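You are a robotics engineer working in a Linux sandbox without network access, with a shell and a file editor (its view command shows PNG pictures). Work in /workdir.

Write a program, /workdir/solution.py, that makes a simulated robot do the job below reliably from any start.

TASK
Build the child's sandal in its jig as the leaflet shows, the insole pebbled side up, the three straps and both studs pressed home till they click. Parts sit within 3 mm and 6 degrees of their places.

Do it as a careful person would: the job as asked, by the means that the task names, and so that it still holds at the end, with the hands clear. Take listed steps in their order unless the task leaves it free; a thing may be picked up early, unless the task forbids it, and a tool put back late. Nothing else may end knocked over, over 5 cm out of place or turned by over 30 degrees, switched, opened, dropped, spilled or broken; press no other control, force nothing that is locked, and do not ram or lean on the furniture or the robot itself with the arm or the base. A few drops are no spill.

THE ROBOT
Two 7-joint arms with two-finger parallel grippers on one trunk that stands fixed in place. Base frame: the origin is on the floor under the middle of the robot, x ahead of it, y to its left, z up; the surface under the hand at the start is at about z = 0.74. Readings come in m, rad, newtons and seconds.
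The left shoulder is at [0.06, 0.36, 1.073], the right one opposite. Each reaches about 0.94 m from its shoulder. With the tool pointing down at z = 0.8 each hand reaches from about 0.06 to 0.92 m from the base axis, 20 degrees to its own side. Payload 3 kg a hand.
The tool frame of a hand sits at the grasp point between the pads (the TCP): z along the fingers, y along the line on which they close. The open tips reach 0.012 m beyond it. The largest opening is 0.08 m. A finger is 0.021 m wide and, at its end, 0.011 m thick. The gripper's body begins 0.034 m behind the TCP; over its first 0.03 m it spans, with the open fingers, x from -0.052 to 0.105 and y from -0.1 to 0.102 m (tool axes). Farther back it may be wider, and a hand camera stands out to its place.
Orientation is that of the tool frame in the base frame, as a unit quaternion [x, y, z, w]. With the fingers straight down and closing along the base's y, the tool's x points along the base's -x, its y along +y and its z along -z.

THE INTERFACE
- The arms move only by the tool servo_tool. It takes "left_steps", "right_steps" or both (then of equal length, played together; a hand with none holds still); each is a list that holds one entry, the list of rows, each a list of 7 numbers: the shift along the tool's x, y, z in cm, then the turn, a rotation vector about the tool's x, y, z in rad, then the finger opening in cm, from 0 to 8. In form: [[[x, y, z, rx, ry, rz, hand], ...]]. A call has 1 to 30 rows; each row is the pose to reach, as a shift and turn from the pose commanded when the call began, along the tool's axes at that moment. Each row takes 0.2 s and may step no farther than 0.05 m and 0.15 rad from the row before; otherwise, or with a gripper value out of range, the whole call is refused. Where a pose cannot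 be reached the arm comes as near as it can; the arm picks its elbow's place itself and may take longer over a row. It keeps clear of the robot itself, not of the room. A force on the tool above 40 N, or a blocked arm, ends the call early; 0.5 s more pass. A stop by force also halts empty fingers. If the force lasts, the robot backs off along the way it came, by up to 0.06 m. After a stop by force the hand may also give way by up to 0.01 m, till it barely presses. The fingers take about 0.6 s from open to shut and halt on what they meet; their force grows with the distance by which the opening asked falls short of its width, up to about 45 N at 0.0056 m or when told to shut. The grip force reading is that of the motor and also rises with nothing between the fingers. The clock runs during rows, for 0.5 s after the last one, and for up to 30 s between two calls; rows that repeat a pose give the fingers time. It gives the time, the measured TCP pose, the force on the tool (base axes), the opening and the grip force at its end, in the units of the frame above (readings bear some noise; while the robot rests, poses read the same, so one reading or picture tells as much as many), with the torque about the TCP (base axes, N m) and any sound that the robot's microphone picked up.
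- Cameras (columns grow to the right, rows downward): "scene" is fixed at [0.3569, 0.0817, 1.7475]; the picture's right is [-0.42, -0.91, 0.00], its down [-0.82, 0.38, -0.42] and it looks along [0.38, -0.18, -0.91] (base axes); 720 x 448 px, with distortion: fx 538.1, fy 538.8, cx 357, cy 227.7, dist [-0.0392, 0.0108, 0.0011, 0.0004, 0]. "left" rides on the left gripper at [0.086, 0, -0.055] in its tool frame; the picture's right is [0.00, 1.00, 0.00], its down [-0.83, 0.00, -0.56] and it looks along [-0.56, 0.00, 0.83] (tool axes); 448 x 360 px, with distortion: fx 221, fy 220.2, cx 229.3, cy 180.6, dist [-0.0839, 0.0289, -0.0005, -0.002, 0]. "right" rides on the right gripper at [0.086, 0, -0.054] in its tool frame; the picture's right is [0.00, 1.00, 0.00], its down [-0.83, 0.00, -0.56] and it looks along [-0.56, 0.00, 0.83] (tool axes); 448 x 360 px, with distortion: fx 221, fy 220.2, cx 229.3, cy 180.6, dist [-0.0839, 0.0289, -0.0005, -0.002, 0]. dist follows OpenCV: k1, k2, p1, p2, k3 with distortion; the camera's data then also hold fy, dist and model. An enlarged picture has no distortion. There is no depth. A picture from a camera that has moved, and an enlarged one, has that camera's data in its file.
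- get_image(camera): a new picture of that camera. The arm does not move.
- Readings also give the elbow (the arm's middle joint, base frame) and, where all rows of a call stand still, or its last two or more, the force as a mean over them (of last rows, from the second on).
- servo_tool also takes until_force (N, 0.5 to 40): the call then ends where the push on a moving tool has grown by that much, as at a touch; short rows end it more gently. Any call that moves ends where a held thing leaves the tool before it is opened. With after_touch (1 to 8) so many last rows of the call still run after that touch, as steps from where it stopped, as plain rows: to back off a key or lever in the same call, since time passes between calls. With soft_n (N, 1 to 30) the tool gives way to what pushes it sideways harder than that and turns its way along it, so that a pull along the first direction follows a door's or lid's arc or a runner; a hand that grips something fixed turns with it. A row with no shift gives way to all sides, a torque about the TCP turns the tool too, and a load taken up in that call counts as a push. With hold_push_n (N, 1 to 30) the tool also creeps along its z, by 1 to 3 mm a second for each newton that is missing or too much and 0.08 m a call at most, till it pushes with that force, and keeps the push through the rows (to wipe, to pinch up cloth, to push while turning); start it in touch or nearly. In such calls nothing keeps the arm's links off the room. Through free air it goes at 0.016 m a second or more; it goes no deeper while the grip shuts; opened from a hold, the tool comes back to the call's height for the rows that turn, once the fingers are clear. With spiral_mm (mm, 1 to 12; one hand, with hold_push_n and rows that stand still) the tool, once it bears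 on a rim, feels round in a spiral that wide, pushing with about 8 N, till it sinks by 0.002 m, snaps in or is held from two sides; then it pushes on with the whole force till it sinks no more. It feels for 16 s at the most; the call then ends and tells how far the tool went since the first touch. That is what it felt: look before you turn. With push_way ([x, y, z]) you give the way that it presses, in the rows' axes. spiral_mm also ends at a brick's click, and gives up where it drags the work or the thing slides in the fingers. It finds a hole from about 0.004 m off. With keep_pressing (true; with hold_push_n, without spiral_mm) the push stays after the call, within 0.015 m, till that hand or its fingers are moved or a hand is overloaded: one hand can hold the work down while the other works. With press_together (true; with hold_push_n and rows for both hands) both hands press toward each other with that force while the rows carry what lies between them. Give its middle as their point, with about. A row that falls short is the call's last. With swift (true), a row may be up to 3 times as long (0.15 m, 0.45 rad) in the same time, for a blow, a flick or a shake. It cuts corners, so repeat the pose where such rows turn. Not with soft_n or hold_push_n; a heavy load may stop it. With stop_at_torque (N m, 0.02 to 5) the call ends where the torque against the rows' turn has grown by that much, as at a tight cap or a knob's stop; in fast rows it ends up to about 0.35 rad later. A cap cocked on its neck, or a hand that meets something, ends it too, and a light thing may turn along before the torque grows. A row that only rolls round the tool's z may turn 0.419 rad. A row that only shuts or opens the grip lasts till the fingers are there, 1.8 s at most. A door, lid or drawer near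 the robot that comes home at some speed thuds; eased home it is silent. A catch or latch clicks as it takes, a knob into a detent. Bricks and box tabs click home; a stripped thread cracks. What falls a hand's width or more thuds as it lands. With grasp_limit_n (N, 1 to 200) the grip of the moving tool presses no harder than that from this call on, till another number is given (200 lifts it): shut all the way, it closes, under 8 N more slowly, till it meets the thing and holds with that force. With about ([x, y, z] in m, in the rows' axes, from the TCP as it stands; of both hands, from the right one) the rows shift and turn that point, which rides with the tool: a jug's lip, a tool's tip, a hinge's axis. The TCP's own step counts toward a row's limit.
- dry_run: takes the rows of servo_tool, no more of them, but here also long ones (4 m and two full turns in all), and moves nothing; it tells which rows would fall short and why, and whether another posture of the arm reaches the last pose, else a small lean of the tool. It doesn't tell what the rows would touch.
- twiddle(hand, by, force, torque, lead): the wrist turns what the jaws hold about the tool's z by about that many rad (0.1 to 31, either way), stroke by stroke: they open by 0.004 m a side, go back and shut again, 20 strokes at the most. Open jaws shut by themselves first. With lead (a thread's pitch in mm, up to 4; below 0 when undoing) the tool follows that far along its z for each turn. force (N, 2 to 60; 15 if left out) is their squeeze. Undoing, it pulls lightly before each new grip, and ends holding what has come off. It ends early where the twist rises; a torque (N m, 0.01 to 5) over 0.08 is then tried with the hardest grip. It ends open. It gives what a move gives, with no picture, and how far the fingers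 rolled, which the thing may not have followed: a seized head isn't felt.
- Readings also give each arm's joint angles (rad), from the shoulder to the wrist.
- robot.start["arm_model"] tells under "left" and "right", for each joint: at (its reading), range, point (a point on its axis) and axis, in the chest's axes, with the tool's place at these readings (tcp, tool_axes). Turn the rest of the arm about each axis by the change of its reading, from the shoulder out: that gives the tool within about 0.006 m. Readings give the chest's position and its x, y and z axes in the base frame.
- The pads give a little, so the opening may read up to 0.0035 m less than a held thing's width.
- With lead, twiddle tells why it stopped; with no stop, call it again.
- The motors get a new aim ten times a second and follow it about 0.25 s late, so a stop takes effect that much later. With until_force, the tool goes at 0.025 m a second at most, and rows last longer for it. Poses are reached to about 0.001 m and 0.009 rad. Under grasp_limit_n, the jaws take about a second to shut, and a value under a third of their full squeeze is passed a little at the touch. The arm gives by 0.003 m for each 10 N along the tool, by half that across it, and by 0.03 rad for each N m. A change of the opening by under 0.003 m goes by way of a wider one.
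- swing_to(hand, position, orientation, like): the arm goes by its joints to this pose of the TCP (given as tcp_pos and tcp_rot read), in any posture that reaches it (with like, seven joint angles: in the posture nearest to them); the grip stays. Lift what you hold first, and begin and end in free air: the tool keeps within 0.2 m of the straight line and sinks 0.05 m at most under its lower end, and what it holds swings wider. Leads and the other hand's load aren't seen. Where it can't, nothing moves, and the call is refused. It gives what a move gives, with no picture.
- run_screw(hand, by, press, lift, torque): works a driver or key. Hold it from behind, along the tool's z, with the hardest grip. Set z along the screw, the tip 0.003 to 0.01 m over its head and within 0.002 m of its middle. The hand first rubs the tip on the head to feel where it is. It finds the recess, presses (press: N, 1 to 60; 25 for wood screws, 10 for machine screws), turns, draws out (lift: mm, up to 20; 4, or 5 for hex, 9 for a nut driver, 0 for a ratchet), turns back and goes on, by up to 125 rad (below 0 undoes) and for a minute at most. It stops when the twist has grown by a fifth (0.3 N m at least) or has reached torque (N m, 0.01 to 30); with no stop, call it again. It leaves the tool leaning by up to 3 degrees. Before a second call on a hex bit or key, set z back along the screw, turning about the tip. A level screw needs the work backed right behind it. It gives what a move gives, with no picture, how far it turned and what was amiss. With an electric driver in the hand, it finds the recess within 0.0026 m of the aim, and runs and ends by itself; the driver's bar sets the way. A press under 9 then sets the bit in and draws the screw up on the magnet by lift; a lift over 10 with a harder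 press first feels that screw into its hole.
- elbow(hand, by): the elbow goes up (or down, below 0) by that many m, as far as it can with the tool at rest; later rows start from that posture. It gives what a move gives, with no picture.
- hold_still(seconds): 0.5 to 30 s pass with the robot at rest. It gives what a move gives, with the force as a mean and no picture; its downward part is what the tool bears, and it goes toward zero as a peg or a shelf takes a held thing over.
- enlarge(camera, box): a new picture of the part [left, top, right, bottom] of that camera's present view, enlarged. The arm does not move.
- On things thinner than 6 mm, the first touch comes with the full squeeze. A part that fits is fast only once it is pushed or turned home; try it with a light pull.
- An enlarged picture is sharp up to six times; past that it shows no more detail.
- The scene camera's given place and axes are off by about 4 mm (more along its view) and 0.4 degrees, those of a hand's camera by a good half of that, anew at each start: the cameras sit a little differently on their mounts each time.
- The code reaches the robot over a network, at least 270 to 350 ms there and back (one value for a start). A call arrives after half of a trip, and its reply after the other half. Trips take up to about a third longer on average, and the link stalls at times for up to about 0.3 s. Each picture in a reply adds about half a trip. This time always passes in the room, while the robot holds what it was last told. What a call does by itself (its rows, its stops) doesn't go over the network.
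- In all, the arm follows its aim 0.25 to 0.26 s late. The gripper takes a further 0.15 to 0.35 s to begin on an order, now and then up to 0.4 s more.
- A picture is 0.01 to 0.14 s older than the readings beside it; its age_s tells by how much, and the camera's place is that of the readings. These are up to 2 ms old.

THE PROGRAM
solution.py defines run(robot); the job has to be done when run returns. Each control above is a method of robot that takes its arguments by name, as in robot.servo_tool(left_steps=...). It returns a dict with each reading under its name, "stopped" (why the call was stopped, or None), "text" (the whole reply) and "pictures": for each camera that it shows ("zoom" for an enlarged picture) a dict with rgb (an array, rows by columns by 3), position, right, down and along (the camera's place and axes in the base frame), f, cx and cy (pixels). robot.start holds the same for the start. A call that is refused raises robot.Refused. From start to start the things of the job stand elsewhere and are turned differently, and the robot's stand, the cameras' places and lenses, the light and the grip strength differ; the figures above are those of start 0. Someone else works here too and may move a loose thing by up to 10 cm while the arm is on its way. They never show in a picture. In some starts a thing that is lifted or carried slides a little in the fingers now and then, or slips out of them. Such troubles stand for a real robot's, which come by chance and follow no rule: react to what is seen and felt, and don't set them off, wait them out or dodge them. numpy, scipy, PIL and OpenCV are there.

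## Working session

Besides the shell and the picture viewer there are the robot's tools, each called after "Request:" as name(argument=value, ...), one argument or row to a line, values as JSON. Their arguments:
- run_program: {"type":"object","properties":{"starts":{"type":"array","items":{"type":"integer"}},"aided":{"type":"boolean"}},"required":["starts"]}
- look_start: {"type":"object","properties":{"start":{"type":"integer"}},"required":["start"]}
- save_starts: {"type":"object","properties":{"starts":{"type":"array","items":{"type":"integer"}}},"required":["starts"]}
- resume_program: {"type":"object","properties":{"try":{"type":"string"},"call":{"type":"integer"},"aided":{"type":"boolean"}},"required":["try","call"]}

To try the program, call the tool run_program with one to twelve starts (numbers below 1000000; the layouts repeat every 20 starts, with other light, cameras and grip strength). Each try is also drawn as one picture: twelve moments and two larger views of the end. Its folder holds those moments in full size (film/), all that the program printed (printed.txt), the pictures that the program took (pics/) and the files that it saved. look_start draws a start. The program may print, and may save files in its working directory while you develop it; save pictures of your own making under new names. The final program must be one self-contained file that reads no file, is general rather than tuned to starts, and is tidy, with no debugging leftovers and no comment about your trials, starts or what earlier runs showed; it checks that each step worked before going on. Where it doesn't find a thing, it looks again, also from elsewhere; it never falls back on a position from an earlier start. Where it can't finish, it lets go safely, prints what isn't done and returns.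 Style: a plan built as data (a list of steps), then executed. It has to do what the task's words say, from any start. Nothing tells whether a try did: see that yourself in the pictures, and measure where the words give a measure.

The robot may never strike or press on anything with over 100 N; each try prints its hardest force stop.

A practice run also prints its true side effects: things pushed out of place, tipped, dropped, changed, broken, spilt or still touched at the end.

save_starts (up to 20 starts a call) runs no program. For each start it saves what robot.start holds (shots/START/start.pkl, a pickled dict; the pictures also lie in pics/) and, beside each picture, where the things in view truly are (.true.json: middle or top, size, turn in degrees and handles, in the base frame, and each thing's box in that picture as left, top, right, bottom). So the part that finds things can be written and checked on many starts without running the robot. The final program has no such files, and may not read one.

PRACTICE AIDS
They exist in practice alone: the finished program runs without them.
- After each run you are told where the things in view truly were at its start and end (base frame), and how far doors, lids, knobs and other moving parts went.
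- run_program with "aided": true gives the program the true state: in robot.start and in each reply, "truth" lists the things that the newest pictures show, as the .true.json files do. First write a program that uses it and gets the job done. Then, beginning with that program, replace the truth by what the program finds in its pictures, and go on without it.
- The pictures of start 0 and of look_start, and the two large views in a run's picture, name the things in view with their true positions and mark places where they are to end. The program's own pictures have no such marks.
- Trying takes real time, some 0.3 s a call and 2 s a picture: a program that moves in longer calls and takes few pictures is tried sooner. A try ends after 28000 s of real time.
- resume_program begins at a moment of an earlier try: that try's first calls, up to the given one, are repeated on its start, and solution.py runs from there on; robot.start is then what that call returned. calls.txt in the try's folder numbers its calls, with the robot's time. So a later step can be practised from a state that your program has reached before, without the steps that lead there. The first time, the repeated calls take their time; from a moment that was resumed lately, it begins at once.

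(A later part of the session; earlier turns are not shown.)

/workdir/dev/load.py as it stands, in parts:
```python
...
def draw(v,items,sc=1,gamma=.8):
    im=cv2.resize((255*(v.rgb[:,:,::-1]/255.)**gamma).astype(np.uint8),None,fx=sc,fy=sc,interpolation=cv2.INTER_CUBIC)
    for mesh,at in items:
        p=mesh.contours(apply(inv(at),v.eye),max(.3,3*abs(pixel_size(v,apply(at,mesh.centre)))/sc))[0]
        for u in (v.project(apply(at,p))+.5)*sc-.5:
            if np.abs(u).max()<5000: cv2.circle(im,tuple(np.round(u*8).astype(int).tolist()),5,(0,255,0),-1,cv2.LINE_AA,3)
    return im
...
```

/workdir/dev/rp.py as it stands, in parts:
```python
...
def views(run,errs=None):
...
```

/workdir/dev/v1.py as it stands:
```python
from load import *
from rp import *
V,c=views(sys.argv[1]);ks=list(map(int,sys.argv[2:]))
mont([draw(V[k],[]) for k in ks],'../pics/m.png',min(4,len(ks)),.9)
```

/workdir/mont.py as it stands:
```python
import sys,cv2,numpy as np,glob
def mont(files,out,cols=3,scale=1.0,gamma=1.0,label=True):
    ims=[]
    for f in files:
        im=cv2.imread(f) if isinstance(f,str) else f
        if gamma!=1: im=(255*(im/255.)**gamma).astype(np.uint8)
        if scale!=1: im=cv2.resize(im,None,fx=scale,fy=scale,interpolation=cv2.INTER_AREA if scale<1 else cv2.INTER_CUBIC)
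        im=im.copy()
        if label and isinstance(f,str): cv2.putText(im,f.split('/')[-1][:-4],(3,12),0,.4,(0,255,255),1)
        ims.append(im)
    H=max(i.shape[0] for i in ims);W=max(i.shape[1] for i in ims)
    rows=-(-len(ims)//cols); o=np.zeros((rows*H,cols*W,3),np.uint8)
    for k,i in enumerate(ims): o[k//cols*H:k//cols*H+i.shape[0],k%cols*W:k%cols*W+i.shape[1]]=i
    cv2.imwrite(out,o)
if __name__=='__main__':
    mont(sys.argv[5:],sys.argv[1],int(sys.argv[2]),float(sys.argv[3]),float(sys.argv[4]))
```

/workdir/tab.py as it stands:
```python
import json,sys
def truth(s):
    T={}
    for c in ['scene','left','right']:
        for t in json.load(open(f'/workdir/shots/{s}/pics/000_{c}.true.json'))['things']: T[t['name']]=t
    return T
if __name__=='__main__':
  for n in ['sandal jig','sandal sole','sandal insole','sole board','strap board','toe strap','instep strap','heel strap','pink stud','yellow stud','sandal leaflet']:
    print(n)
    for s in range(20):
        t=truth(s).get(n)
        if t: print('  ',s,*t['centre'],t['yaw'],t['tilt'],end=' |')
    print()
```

Request:
run_program(
  starts=[2,7,9,12,15,16,19,4],
  aided=true,
)

```text
start 2: the program ran to its end; ended at 1764 s after 920 calls; force stops 0; side effects: none; picture: runs/023_start2/film.png
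truly, at the start (base frame, m): sandal jig middle [0.665, 0.015, 0.751], turned -90.0 degrees; sandal sole middle [0.702, 0.18, 0.769], turned -86.0 degrees; heel ring middle [0.56, -0.295, 0.76], turned -90.0 degrees; heel core middle [0.55, -0.235, 0.76], turned -90.0 degrees; shank middle [0.64, -0.295, 0.76], turned -90.0 degrees; ball cushion middle [0.717, -0.29, 0.76], turned -90.0 degrees; sandal insole middle [0.693, 0.304, 0.762], turned -86.0 degrees; toe strap middle [0.492, -0.248, 0.766], turned -93.0 degrees; instep strap middle [0.629, -0.388, 0.774], turned -15.0 degrees; heel strap middle [0.586, -0.155, 0.779], turned -90.0 degrees; pink stud middle [0.707, -0.228, 0.754], turned -151.0 degrees; yellow stud middle [0.788, -0.362, 0.746], turned 105.0 degrees; strap board middle [0.665, -0.205, 0.766], turned -90.0 degrees; sole board middle [0.698, 0.24, 0.749], turned -86.0 degrees; yellow duster middle [0.651, -0.574, 0.754]
truly, at the end (base frame, m): sandal jig middle [0.665, 0.015, 0.751], turned -90.0 degrees; sandal sole middle [0.664, 0.015, 0.763], turned -90.0 degrees; heel core middle [0.595, 0.018, 0.764], turned 104.0 degrees; shank middle [0.647, 0.02, 0.764], turned -89.0 degrees; ball cushion middle [0.71, 0.016, 0.764], turned 90.0 degrees; sandal insole middle [0.663, 0.016, 0.772], turned -90.0 degrees; toe strap middle [0.718, 0.015, 0.788], turned 90.0 degrees; instep strap middle [0.678, 0.018, 0.796], turned -90.0 degrees; heel strap middle [0.585, 0.016, 0.791], turned -89.0 degrees; pink stud middle [0.718, 0.015, 0.814], turned -122.0 degrees; yellow stud middle [0.678, 0.018, 0.83], turned 2.0 degrees; yellow-banded insole pair middle [0.544, 0.62, 0.749], turned -177.0 degrees; yellow duster middle [0.651, -0.574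, 0.754]; green-banded insole pair middle [0.638, 0.623, 0.749], turned 178.0 degrees; orange-banded insole pair middle [0.732, 0.62, 0.749], turned -178.0 degrees
sole: dev drop; looking again.
cushion: dev drop; looking again.
shank: dev drop; looking again.
ring: dev drop; looking again.
core: the fingers met something by the core; looking again.
core: dev drop; looking again.
insole: dev drop; looking again.
insole: dev drop; looking again.
insole: the fingers met something by the insole; looking again.
insole: the left hand was stopped (stopped in row 3 (left hand): the held thing left the tool; the commanded pose is now the measured one); looking again.
toe strap: dev drop; looking again.
instep strap: dev drop; looking again.
pink stud: dev drop; looking again.
yellow stud: dev drop; looking again.
done: ['sole', 'cushion', 'shank', 'ring', 'core', 'insole', 'toe strap', 'instep strap', 'heel strap', 'pink stud', 'yellow stud']

start 7: the program ran to its end; ended at 2196 s after 1225 calls; force stops 0; side effects: none; picture: runs/023_start7/film.png
truly, at the start (base frame, m): sandal jig middle [0.665, 0.065, 0.751], turned -90.0 degrees; sandal sole middle [0.671, 0.23, 0.769], turned -84.0 degrees; heel ring middle [0.571, -0.247, 0.76], turned -87.0 degrees; heel core middle [0.558, -0.188, 0.76], turned -87.0 degrees; shank middle [0.651, -0.243, 0.76], turned -87.0 degrees; ball cushion middle [0.728, -0.235, 0.76], turned -87.0 degrees; sandal insole middle [0.659, 0.354, 0.762], turned -84.0 degrees; toe strap middle [0.806, -0.212, 0.774], turned -115.0 degrees; instep strap middle [0.502, 0.081, 0.774], turned -76.0 degrees; heel strap middle [0.71, -0.148, 0.76], turned 81.0 degrees; pink stud middle [0.683, -0.034, 0.754], turned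 -71.0 degrees; yellow stud middle [0.869, -0.284, 0.746], turned -58.0 degrees; sole board middle [0.665, 0.29, 0.749], turned -84.0 degrees; strap board middle [0.672, -0.152, 0.766], turned -87.0 degrees; sandal leaflet middle [0.973, 0.086, 0.873], turned -84.0 degrees
truly, at the end (base frame, m): sandal jig middle [0.662, 0.06, 0.751], turned -91.0 degrees; sandal sole middle [0.663, 0.06, 0.763], turned -91.0 degrees; shank middle [0.671, -0.054, 0.762], turned -92.0 degrees; sandal insole middle [0.662, 0.061, 0.772], turned -90.0 degrees; toe strap middle [0.717, 0.06, 0.788], turned -90.0 degrees; instep strap middle [0.677, 0.062, 0.796], turned -90.0 degrees; heel strap middle [0.584, 0.062, 0.791], turned -90.0 degrees; pink stud middle [0.717, 0.06, 0.814], turned 17.0 degrees; yellow stud middle [0.677, 0.062, 0.83], turned -14.0 degrees; yellow-banded insole pair middle [0.544, 0.67, 0.749], turned -177.0 degrees; yellow duster middle [0.651, -0.524, 0.754]; green-banded insole pair middle [0.638, 0.67, 0.749], turned 178.0 degrees
sole: dev drop; looking again.
cushion: dev drop; looking again.
shank: dev drop; looking again.
ring: dev drop; looking again.
core: dev drop; looking again.
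insole: dev drop; looking again.
insole: the fingers did not close on the insole; looking again.
toe strap: dev drop; looking again.
instep strap: dev drop; looking again.
heel strap: dev drop; looking again.
pink stud: the pink stud has moved; looking again.
pink stud: dev drop; looking again.
yellow stud: dev drop; looking again.
sole: no finger can get at the sole; looking again.
sole: no finger can get at the sole; looking again.
sole: the fingers met something by the insole; looking again.
sole: the fingers met something by the insole; looking again.
sole: the fingers met something by the insole; looking again.
sole: the fingers met something by the insole; looking again.
sole: the fingers met something by the insole; looking again.
sole: the fingers met something by the insole; looking again.
sole: the insole has moved; looking again.
sole: the fingers met something by the insole; looking again.
sole: the fingers met something by the insole; looking again.
sole: no hand can take the sole to its place; looking again.
done: ['cushion', 'shank', 'ring', 'core', 'toe strap', 'instep strap', 'heel strap', 'pink stud', 'yellow stud']

start 9: the program ran to its end; ended at 2876 s after 1372 calls; force stops 0; side effects: none; picture: runs/023_start9/film.png
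truly, at the start (base frame, m): sandal jig middle [0.715, -0.085, 0.751], turned -90.0 degrees; sandal sole middle [0.741, 0.098, 0.769], turned -95.0 degrees; heel ring middle [0.61, -0.395, 0.76], turned -90.0 degrees; heel core middle [0.6, -0.335, 0.76], turned -90.0 degrees; shank middle [0.69, -0.395, 0.76], turned -90.0 degrees; ball cushion middle [0.767, -0.39, 0.76], turned -90.0 degrees; sandal insole middle [0.675, 0.209, 0.762], turned -86.0 degrees; toe strap middle [0.722, -0.199, 0.774], turned 17.0 degrees; instep strap middle [0.744, -0.279, 0.782], turned -139.0 degrees; heel strap middle [0.614, -0.215, 0.766], turned 95.0 degrees; pink stud middle [0.634, -0.459, 0.746], turned -151.0 degrees; yellow stud middle [0.809, -0.32, 0.754], turned -5.0 degrees; strap board middle [0.715, -0.305, 0.766], turned -90.0 degrees; sole board middle [0.679, 0.145, 0.749], turned -86.0 degrees; yellow duster middle [0.701, -0.674, 0.754]
truly, at the end (base frame, m): sandal jig middle [0.715, -0.085, 0.751], turned -90.0 degrees; sandal sole middle [0.715, -0.086, 0.763], turned -90.0 degrees; ball cushion middle [0.761, -0.085, 0.764], turned -89.0 degrees; sandal insole middle [0.715, -0.085, 0.772], turned -90.0 degrees; toe strap middle [0.73, -0.486, 0.75], turned 137.0 degrees; instep strap middle [0.82, -0.148, 0.758], turned -156.0 degrees; heel strap middle [0.636, -0.084, 0.791], turned -90.0 degrees; pink stud middle [0.58, -0.46, 0.746], turned -145.0 degrees; yellow stud middle [0.809, -0.321, 0.754], turned -5.0 degrees; yellow-banded insole pair middle [0.594, 0.52, 0.749], turned -177.0 degrees; green-banded insole pair middle [0.688, 0.52, 0.749], turned 178.0 degrees; yellow duster middle [0.7, -0.675, 0.753]
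truly, parts that move: sample box right inner wall turns from 90 (shut) to 0 (open) degrees: 0 at the start, 0 to 0 on the way, 0 at the end
sole: dev drop; looking again.
cushion: dev drop; looking again.
cushion: dev drop; looking again.
shank: dev drop; looking again.
ring: dev drop; looking again.
core: dev drop; looking again.
shank: dev drop; looking again.
insole: dev drop; looking again.
toe strap: the toe strap has slid too far in the fingers; looking again.
toe strap: the toe strap is nowhere in sight; looking again.
toe strap: the toe strap has slid too far in the fingers; looking again.
toe strap: the toe strap is nowhere in sight; looking again.
toe strap: the toe strap is nowhere in sight; looking again.
instep strap: dev drop; looking again.
instep strap: the instep strap met something on its way down; looking again.
instep strap: the instep strap met something on its way down; looking again.
instep strap: the instep strap met something on its way down; looking again.
instep strap: the instep strap met something on its way down; looking again.
instep strap: the instep strap met something on its way down; looking again.
instep strap: the instep strap met something on its way down; looking again.
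instep strap: the instep strap met something on its way down; looking again.
instep strap: the instep strap met something on its way down; looking again.
instep strap: the instep strap met something on its way down; looking again.
instep strap: the instep strap met something on its way down; looking again.
instep strap: the instep strap met something on its way down; looking again.
done: ['sole', 'cushion', 'ring', 'core', 'shank', 'insole', 'heel strap']

start 12: the program ran to its end; ended at 2184 s after 1065 calls; force stops 0; side effects: none; picture: runs/023_start12/film.png
truly, at the start (base frame, m): sandal jig middle [0.615, -0.035, 0.751], turned -90.0 degrees; sandal sole middle [0.654, 0.123, 0.769], turned -92.0 degrees; heel ring middle [0.506, -0.342, 0.76], turned -90.0 degrees; heel core middle [0.496, -0.282, 0.76], turned -90.0 degrees; shank middle [0.586, -0.342, 0.76], turned -90.0 degrees; ball cushion middle [0.663, -0.338, 0.76], turned -90.0 degrees; sandal insole middle [0.657, 0.248, 0.762], turned -92.0 degrees; toe strap middle [0.651, -0.225, 0.774], turned -66.0 degrees; instep strap middle [0.733, -0.419, 0.774], turned -176.0 degrees; heel strap middle [0.502, -0.426, 0.752], turned 112.0 degrees; pink stud middle [0.58, -0.216, 0.754], turned 101.0 degrees; yellow stud middle [0.767, -0.323, 0.752], turned -175.0 degrees; strap board middle [0.611, -0.252, 0.766], turned -90.0 degrees; yellow duster middle [0.601, -0.624, 0.754]; sole board middle [0.655, 0.184, 0.749], turned -92.0 degrees; green buffing cloth middle [0.765, -0.632, 0.762]
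truly, at the end (base frame, m): sandal jig middle [0.615, -0.035, 0.751], turned -90.0 degrees; sandal sole middle [0.614, -0.035, 0.763], turned -90.0 degrees; heel core middle [0.546, -0.035, 0.764], turned -119.0 degrees; shank middle [0.599, -0.03, 0.764], turned -89.0 degrees; ball cushion middle [0.66, -0.036, 0.764], turned -89.0 degrees; sandal insole middle [0.614, -0.036, 0.772], turned -89.0 degrees; toe strap middle [0.538, -0.468, 0.75], turned -43.0 degrees; instep strap middle [0.628, -0.033, 0.796], turned -90.0 degrees; heel strap middle [0.535, -0.034, 0.791], turned -90.0 degrees; pink stud middle [0.579, -0.216, 0.754], turned 101.0 degrees; yellow stud middle [0.628, -0.033, 0.83], turned 159.0 degrees; yellow-banded insole pair middle [0.494, 0.57, 0.749], turned -177.0 degrees; green-banded insole pair middle [0.588, 0.57, 0.749], turned 178.0 degrees; yellow duster middle [0.601, -0.624, 0.754]; sample box right inner wall middle [0.589, 0.753, 0.741], turned to 0.0 degrees (shut 90.0, open 0.0); orange-banded insole pair middle [0.682, 0.57, 0.749], turned -178.0 degrees
truly, parts that move: sample box right inner wall turns from 90 (shut) to 0 (open) degrees: 0 at the start, 0 to 0 on the way, 0 at the end
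sole: dev drop; looking again.
sole: the left hand was stopped (stopped (left hand): the held thing left the tool; the commanded pose is now the measured one); looking again.
cushion: dev drop; looking again.
shank: dev drop; looking again.
ring: dev drop; looking again.
core: dev drop; looking again.
insole: dev drop; looking again.
toe strap: dev drop; looking again.
toe strap: the fingers did not close on the toe strap; looking again.
toe strap: the toe strap has slid too far in the fingers; looking again.
toe strap: the toe strap has slid too far in the fingers; looking again.
toe strap: the right hand was stopped (stopped (right hand): the held thing left the tool; the commanded pose is now the measured one); looking again.
toe strap: the toe strap is nowhere in sight; looking again.
toe strap: dev drop; looking again.
toe strap: the toe strap has slid too far in the fingers; looking again.
instep strap: dev drop; looking again.
yellow stud: dev drop; looking again.
done: ['sole', 'cushion', 'shank', 'ring', 'core', 'insole', 'instep strap', 'heel strap', 'yellow stud']

start 15: the program ran to its end; ended at 2188 s after 1097 calls; force stops 0; side effects: none; picture: runs/023_start15/film.png
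truly, at the start (base frame, m): sandal jig middle [0.665, 0.015, 0.751], turned -90.0 degrees; sandal sole middle [0.645, 0.182, 0.769], turned -86.0 degrees; heel ring middle [0.574, -0.287, 0.76], turned -91.0 degrees; heel core middle [0.565, -0.227, 0.76], turned -91.0 degrees; shank middle [0.654, -0.288, 0.76], turned -91.0 degrees; ball cushion middle [0.731, -0.284, 0.76], turned -91.0 degrees; sandal insole middle [0.635, 0.307, 0.762], turned -86.0 degrees; toe strap middle [0.852, -0.223, 0.77], turned -177.0 degrees; instep strap middle [0.596, -0.378, 0.774], turned 140.0 degrees; heel strap middle [0.874, -0.293, 0.752], turned -119.0 degrees; pink stud middle [0.714, -0.223, 0.754], turned 35.0 degrees; yellow stud middle [0.641, -0.138, 0.754], turned 84.0 degrees; sole board middle [0.64, 0.243, 0.749], turned -86.0 degrees; strap board middle [0.68, -0.198, 0.766], turned -91.0 degrees
truly, at the end (base frame, m): sandal jig middle [0.665, 0.015, 0.751], turned -90.0 degrees; sandal sole middle [0.665, 0.014, 0.763], turned -90.0 degrees; ball cushion middle [0.711, 0.013, 0.764], turned -90.0 degrees; sandal insole middle [0.664, 0.014, 0.772], turned -90.0 degrees; toe strap middle [0.719, 0.014, 0.788], turned -90.0 degrees; instep strap middle [0.679, 0.016, 0.796], turned 90.0 degrees; heel strap middle [0.53, -0.406, 0.764], turned 62.0 degrees; pink stud middle [0.719, 0.014, 0.814], turned 8.0 degrees; yellow stud middle [0.679, 0.016, 0.83], turned 120.0 degrees; yellow-banded insole pair middle [0.544, 0.62, 0.749], turned -177.0 degrees; yellow duster middle [0.651, -0.574, 0.754]; green-banded insole pair middle [0.638, 0.62, 0.749], turned 178.0 degrees; orange-banded insole pair middle [0.732, 0.62, 0.749], turned -178.0 degrees
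sole: dev drop; looking again.
cushion: dev drop; looking again.
shank: dev drop; looking again.
ring: dev drop; looking again.
core: dev drop; looking again.
insole: dev drop; looking again.
toe strap: dev drop; looking again.
instep strap: dev drop; looking again.
heel strap: dev drop; looking again.
pink stud: dev drop; looking again.
yellow stud: dev drop; looking again.
done: ['sole', 'cushion', 'shank', 'ring', 'core', 'insole', 'toe strap', 'instep strap', 'pink stud', 'yellow stud']

start 16: the program ran to its end; ended at 2424 s after 1186 calls; force stops 1, the hardest at 40 N; side effects: sa strap instep on the floor; picture: runs/023_start16/film.png
truly, at the start (base frame, m): sandal jig middle [0.715, 0.065, 0.751], turned -90.0 degrees; sandal sole middle [0.721, 0.234, 0.769], turned -88.0 degrees; heel ring middle [0.61, -0.245, 0.76], turned -90.0 degrees; heel core middle [0.6, -0.185, 0.76], turned -90.0 degrees; shank middle [0.69, -0.245, 0.76], turned -90.0 degrees; ball cushion middle [0.767, -0.24, 0.76], turned -90.0 degrees; sandal insole middle [0.715, 0.359, 0.762], turned -88.0 degrees; toe strap middle [0.587, -0.101, 0.774], turned 119.0 degrees; instep strap middle [0.742, -0.054, 0.782], turned -150.0 degrees; heel strap middle [0.67, -0.187, 0.76], turned -72.0 degrees; pink stud middle [0.9, -0.226, 0.746], turned 134.0 degrees; yellow stud middle [0.86, -0.302, 0.746], turned -137.0 degrees; sole board middle [0.718, 0.295, 0.749], turned -88.0 degrees; strap board middle [0.715, -0.155, 0.766], turned -90.0 degrees; yellow duster middle [0.701, -0.524, 0.754]; yellow-banded insole pair middle [0.594, 0.67, 0.749], turned -177.0 degrees
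truly, at the end (base frame, m): sandal jig middle [0.715, 0.065, 0.751], turned -90.0 degrees; sandal sole middle [0.714, 0.064, 0.763], turned -90.0 degrees; heel ring middle [0.645, 0.065, 0.764], turned 34.0 degrees; heel core middle [0.644, 0.065, 0.764], turned -23.0 degrees; shank middle [0.697, 0.069, 0.764], turned 90.0 degrees; ball cushion middle [0.759, 0.064, 0.764], turned -90.0 degrees; sandal insole middle [0.72, 0.357, 0.762], turned -94.0 degrees; toe strap middle [0.768, 0.064, 0.788], turned 90.0 degrees; instep strap middle [0.683, 1.467, 0.012], turned -133.0 degrees; heel strap middle [0.635, 0.065, 0.791], turned -90.0 degrees; pink stud middle [0.768, 0.064, 0.814], turned 152.0 degrees; yellow stud middle [0.86, -0.302, 0.746], turned -137.0 degrees; yellow-banded insole pair middle [0.593, 0.673, 0.749], turned -176.0 degrees; yellow duster middle [0.701, -0.524, 0.754]; green-banded insole pair middle [0.688, 0.67, 0.749], turned 178.0 degrees
sole: dev drop; looking again.
cushion: dev drop; looking again.
cushion: dev drop; looking again.
shank: dev drop; looking again.
shank: dev drop; looking again.
ring: the fingers met something by the ring; looking again.
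ring: the fingers met something by the ring; looking again.
ring: the fingers met something by the ring; looking again.
ring: dev drop; looking again.
core: dev drop; looking again.
core: dev drop; looking again.
insole: the fingers met something by the insole; looking again.
insole: the fingers met something by the insole; looking again.
insole: the fingers met something by the insole; looking again.
insole: the fingers met something by the insole; looking again.
insole: the fingers met something by the insole; looking again.
insole: the fingers met something by the insole; looking again.
insole: the fingers met something by the insole; looking again.
insole: the fingers met something by the insole; looking again.
insole: the fingers met something by the insole; looking again.
insole: the fingers met something by the insole; looking again.
insole: the fingers met something by the insole; looking again.
insole: the fingers met something by the insole; looking again.
instep strap: the instep strap has slid too far in the fingers; looking again.
instep strap: the instep strap has slid too far in the fingers; looking again.
instep strap: the instep strap has slid too far in the fingers; looking again.
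instep strap: the instep strap has slid too far in the fingers; looking again.
instep strap: the instep strap has slid too far in the fingers; looking again.
instep strap: the instep strap has slid too far in the fingers; looking again.
instep strap: the instep strap is nowhere in sight; looking again.
pink stud: dev drop; looking again.
done: ['sole', 'cushion', 'shank', 'ring', 'core', 'toe strap', 'heel strap', 'pink stud']

start 19: the program ran to its end; ended at 1658 s after 877 calls; force stops 0; side effects: none; picture: runs/023_start19/film.png
truly, at the start (base frame, m): sandal jig middle [0.665, 0.015, 0.751], turned -90.0 degrees; sandal sole middle [0.657, 0.171, 0.769], turned 106.0 degrees; heel ring middle [0.56, -0.295, 0.76], turned -90.0 degrees; heel core middle [0.55, -0.235, 0.76], turned -90.0 degrees; shank middle [0.64, -0.295, 0.76], turned -90.0 degrees; ball cushion middle [0.717, -0.29, 0.76], turned -90.0 degrees; sandal insole middle [0.688, 0.301, 0.762], turned -90.0 degrees; toe strap middle [0.781, -0.186, 0.774], turned 56.0 degrees; instep strap middle [0.672, -0.371, 0.774], turned -100.0 degrees; heel strap middle [0.54, -0.12, 0.771], turned 41.0 degrees; pink stud middle [0.508, -0.206, 0.751], turned 90.0 degrees; yellow stud middle [0.759, -0.067, 0.751], turned -20.0 degrees; sole board middle [0.688, 0.236, 0.749], turned -90.0 degrees; strap board middle [0.665, -0.205, 0.766], turned -90.0 degrees; yellow-banded insole pair middle [0.544, 0.619, 0.749], turned -177.0 degrees; green-banded insole pair middle [0.638, 0.62, 0.749], turned 178.0 degrees
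truly, at the end (base frame, m): sandal jig middle [0.665, 0.015, 0.751], turned -90.0 degrees; sandal sole middle [0.665, 0.014, 0.763], turned -90.0 degrees; sandal insole middle [0.664, 0.014, 0.772], turned -90.0 degrees; toe strap middle [0.719, 0.013, 0.788], turned 90.0 degrees; instep strap middle [0.679, 0.016, 0.796], turned -90.0 degrees; heel strap middle [0.586, 0.015, 0.791], turned -90.0 degrees; pink stud middle [0.719, 0.013, 0.814], turned -61.0 degrees; yellow stud middle [0.679, 0.016, 0.83], turned 119.0 degrees; yellow-banded insole pair middle [0.544, 0.619, 0.749], turned -177.0 degrees; yellow duster middle [0.65, -0.574, 0.754]; green-banded insole pair middle [0.638, 0.62, 0.749], turned 178.0 degrees; orange-banded insole pair middle [0.732, 0.619, 0.749], turned -178.0 degrees; sample box right inner wall middle [0.64, 0.803, 0.741], turned to 0.0 degrees (shut 90.0, open 0.0)
truly, parts that move: sample box right inner wall turns from 90 (shut) to 0 (open) degrees: 0 at the start, 0 to 0 on the way, 0 at the end
sole: dev drop; looking again.
cushion: dev drop; looking again.
shank: dev drop; looking again.
ring: dev drop; looking again.
core: dev drop; looking again.
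insole: dev drop; looking again.
toe strap: dev drop; looking again.
instep strap: dev drop; looking again.
pink stud: dev drop; looking again.
pink stud: the pink stud has moved; looking again.
pink stud: the pink stud has slid too far in the fingers; looking again.
yellow stud: dev drop; looking again.
done: ['sole', 'cushion', 'shank', 'ring', 'core', 'insole', 'toe strap', 'instep strap', 'heel strap', 'pink stud', 'yellow stud']

start 4: the program ran to its end; ended at 2562 s after 1262 calls; force stops 0; side effects: sa core on the floor; picture: runs/023_start4/film.png
truly, at the start (base frame, m): sandal jig middle [0.665, 0.015, 0.751], turned -90.0 degrees; sandal sole middle [0.685, 0.179, 0.769], turned -91.0 degrees; heel ring middle [0.56, -0.295, 0.76], turned -90.0 degrees; heel core middle [0.55, -0.235, 0.76], turned -90.0 degrees; shank middle [0.64, -0.295, 0.76], turned -90.0 degrees; ball cushion middle [0.717, -0.29, 0.76], turned -90.0 degrees; sandal insole middle [0.688, 0.304, 0.762], turned -91.0 degrees; toe strap middle [0.922, -0.291, 0.766], turned 156.0 degrees; instep strap middle [0.689, -0.221, 0.782], turned 28.0 degrees; heel strap middle [0.581, -0.132, 0.778], turned -46.0 degrees; pink stud middle [0.521, -0.38, 0.746], turned 104.0 degrees; yellow stud middle [0.648, -0.349, 0.746], turned 119.0 degrees; strap board middle [0.665, -0.205, 0.766], turned -90.0 degrees; sole board middle [0.686, 0.239, 0.749], turned -91.0 degrees
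truly, at the end (base frame, m): sandal jig middle [0.665, 0.015, 0.751], turned -90.0 degrees; sandal sole middle [0.665, 0.014, 0.763], turned -90.0 degrees; heel core middle [0.208, -0.703, 0.004], turned 31.0 degrees; shank middle [0.669, -0.168, 0.752], turned -90.0 degrees; sandal insole middle [0.664, 0.014, 0.772], turned -90.0 degrees; toe strap middle [0.737, -0.406, 0.75], turned -49.0 degrees; instep strap middle [0.679, 0.016, 0.796], turned 90.0 degrees; heel strap middle [0.586, 0.015, 0.791], turned -90.0 degrees; pink stud middle [0.521, -0.38, 0.746], turned 104.0 degrees; yellow stud middle [0.679, 0.016, 0.83], turned -129.0 degrees; yellow-banded insole pair middle [0.544, 0.62, 0.749], turned -177.0 degrees; yellow duster middle [0.651, -0.574, 0.754]; green-banded insole pair middle [0.638, 0.62, 0.749], turned 178.0 degrees; orange-banded insole pair middle [0.732, 0.62, 0.749], turned -178.0 degrees; sample box right inner wall middle [0.639, 0.803, 0.741], turned to 0.0 degrees (shut 90.0, open 0.0)
truly, parts that move: sample box right inner wall turns from 90 (shut) to 0 (open) degrees: 0 at the start, 0 to 0 on the way, 0 at the end
sole: dev drop; looking again.
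cushion: dev drop; looking again.
shank: dev drop; looking again.
ring: dev drop; looking again.
core: dev drop; looking again.
core: the core is nowhere in sight; looking again.
core: the core is nowhere in sight; looking again.
insole: dev drop; looking again.
toe strap: dev drop; looking again.
toe strap: the toe strap has slid too far in the fingers; looking again.
toe strap: the toe strap has slid too far in the fingers; looking again.
toe strap: the toe strap is nowhere in sight; looking again.
toe strap: the toe strap is nowhere in sight; looking again.
instep strap: dev drop; looking again.
heel strap: dev drop; looking again.
yellow stud: dev drop; looking again.
yellow stud: the yellow stud found no way in; looking again.
yellow stud: the yellow stud found no way in; looking again.
done: ['sole', 'cushion', 'shank', 'ring', 'insole', 'instep strap', 'heel strap', 'yellow stud']
```

```bash
cd /workdir; L(){ grep -E "$2" runs/023_start$1/dev.txt | sed 's/\.,/,/g; s/\.\]/]/g; s/^\[\([0-9]*\) [0-9]*s\]/\1/' | cut -c1-${3:-190}; }; L 4 shank; echo; L 7 shank; echo; L 9 shank
```

```text
53 sight shank [('(639.9,-295.4,759.3) y0.2 t0.0', 0.67)] 0.53
183 measure shank True (640.0,-295.0,759.9) y0.1 t0.4 [0.94, 0.81] 0.48
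183 plan shank right final w56 tilt 0/0 0.10
190 picked shank 55.00
193 DROPPED shank [670.2,-137.1,821.6]
195 PRINT shank: dev drop; looking again.
200 measure shank True (650.1,19.2,765.6) y-0.3 t0.0 [0.65, 0.64] 1.54
200 offset shank [2,0] [0.6,-0.2,1.9] base (665.4,14.5,763.0) y-0.3 t0.0
200 PRESS shank
216 measure shank True (648.6,19.1,765.9) y-0.4 t0.0 [0.76, 0.7] 0.58
216 offset shank [2.2,0] [-0.6,0.3,2.1] base (665.1,13.9,763.0) y-0.4 t0.0
216 PRESS shank
230 measure shank True (648.9,19.1,765.2) y-0.3 t0.0 [0.71, 0.69] 0.59
230 offset shank [1.6,0.1] [-0.4,0.1,1.5] base (665.2,14.0,763.0) y-0.4 t0.0
230 DONE shank
430 check shank [0.5420136372468484, 0.6776810172203364] (np.float64(1.809705113365892), np.float64(0.8487565844388765))

53 sight shank [('(650.5,-243.3,759.6) y2.8 t0.0', 0.67)] 0.52
189 measure shank True (650.5,-243.3,759.8) y2.7 t0.0 [0.74, 0.8] 0.54
189 plan shank right final w16 tilt 0/0 0.11
196 picked shank 14.70
199 DROPPED shank [669.8,-16.9,806]
201 PRINT shank: dev drop; looking again.
207 measure shank False (648.0,69.9,759.5) y0.2 t0.3 [-1, -1] 1.54
212 measure shank True (648.0,69.6,765.0) y-0.0 t0.0 [0.66, 0.68] 1.91
212 offset shank [1.3,0.1] [-0.1,-0,1.3] base (664.1,64.9,763.0) y0.1 t0.0
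212 DONE shank
360 check shank [0.8900122012353778, 0.7499870223007662] (np.float64(1.712654006858112), np.float64(0.15697393808844293))

53 sight shank [('(690.2,-394.4,759.4) y0.1 t0.0', 0.84)] 0.47
231 measure shank True (690.2,-394.6,759.4) y0.2 t0.2 [0.92, 0.84] 0.47
231 plan shank right final w16 tilt 10/10 0.10
238 picked shank 14.60
241 DROPPED shank [711.1,-300,827.9]
243 PRINT shank: dev drop; looking again.
248 measure shank False (699.1,-81.3,759.3) y-0.2 t0.2 [-1, -1] 1.65
253 measure shank True (699.0,-80.5,765.4) y-0.0 t0.0 [0.63, 0.7] 1.75
253 offset shank [1.8,0] [0.6,0.1,1.7] base (714.4,-85.5,763.0) y-0.0 t0.0
253 DONE shank
388 check shank [0.6123411569671566, 0.5524389141788717] (np.float64(2.5484227748313635), np.float64(10.891363069020928))
392 measure shank True (696.5,-83.0,761.0) y-0.4 t73.2 [0.48, 0.7] 1.82
392 offset shank [3.3,73.2] [-2.1,-2.6,-2.7] base (714.4,-85.3,763.0) y-0.2 t0.0
408 PRINT shank: dev drop; looking again.
413 measure shank False (696.5,-83.0,761.0) y-0.4 t73.2 [0.58, 0.63] 1.61
417 measure shank False (696.5,-83.0,761.0) y-0.4 t73.2 [0.45, 0.57] 1.67
421 sight shank [('(335.7,-168.3,751.9) y-26.9 t14.9', 0.66)] 0.46
426 measure shank False (335.7,-168.3,751.9) y-26.9 t14.9 [0.01, 0.06] 1.54
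430 sight shank [('(707.6,-333.8,749.2) y-0.2 t0.0', 0.93)] 0.51
435 measure shank True (707.6,-331.1,751.4) y0.1 t0.2 [0.95, 0.8] 0.65
435 plan shank right final w56 tilt 10/10 0.08
442 picked shank 54.70
461 measure shank True (698.6,-80.6,763.7) y0.7 t0.1 [0.98, 0.99] 0.58
461 offset shank [0.2,0.9] [-0.1,0.1,-0] base (714.5,-85.6,763.0) y-0.3 t0.0
461 DONE shank
```

```bash
cd /workdir/dev; cat m1.py; python v1.py 023_start4 198 200 023 2>/dev/null; python - <<'E'
from load import *
from rp import *
ims=[]
for run,ks in (('023_start4',(198,200)),('023_start7',(210,212)),('023_start9',(251,253)),('023_start9',(459,461))):
    V,c=views(run);ks=[k for k in V if ks[0]-1<=k<=ks[1]][-2:];ims+=[draw(V[k],[]) for k in ks]
mont(ims,'../pics/m.png',4,.75)
E
```

```text
from load import *
from rp import *
# m1.py run:call ... : the views of the measure that ended at that call, with the fit and the true-ish pose drawn
ims=[]
for a in sys.argv[1:]:
    run,ks=a.split(':');ks=list(map(int,ks.split(',')))
    M=list(measures(run))
    for i,(n,name,at,ok,vs,others,places) in enumerate(M):
        if n in ks:
            f=fit_at_rest(KINDS[name],at,vs,others);print(n,name,desc(name,at),'->',desc(name,f.pose),f.grades)
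            ims+=[draw(v,[(KINDS[name].mesh,f.pose)]) for v in vs]
mont(ims,'../pics/m.png',2 if len(ims)<5 else 3,1.0 if len(ims)<5 else .8)
```

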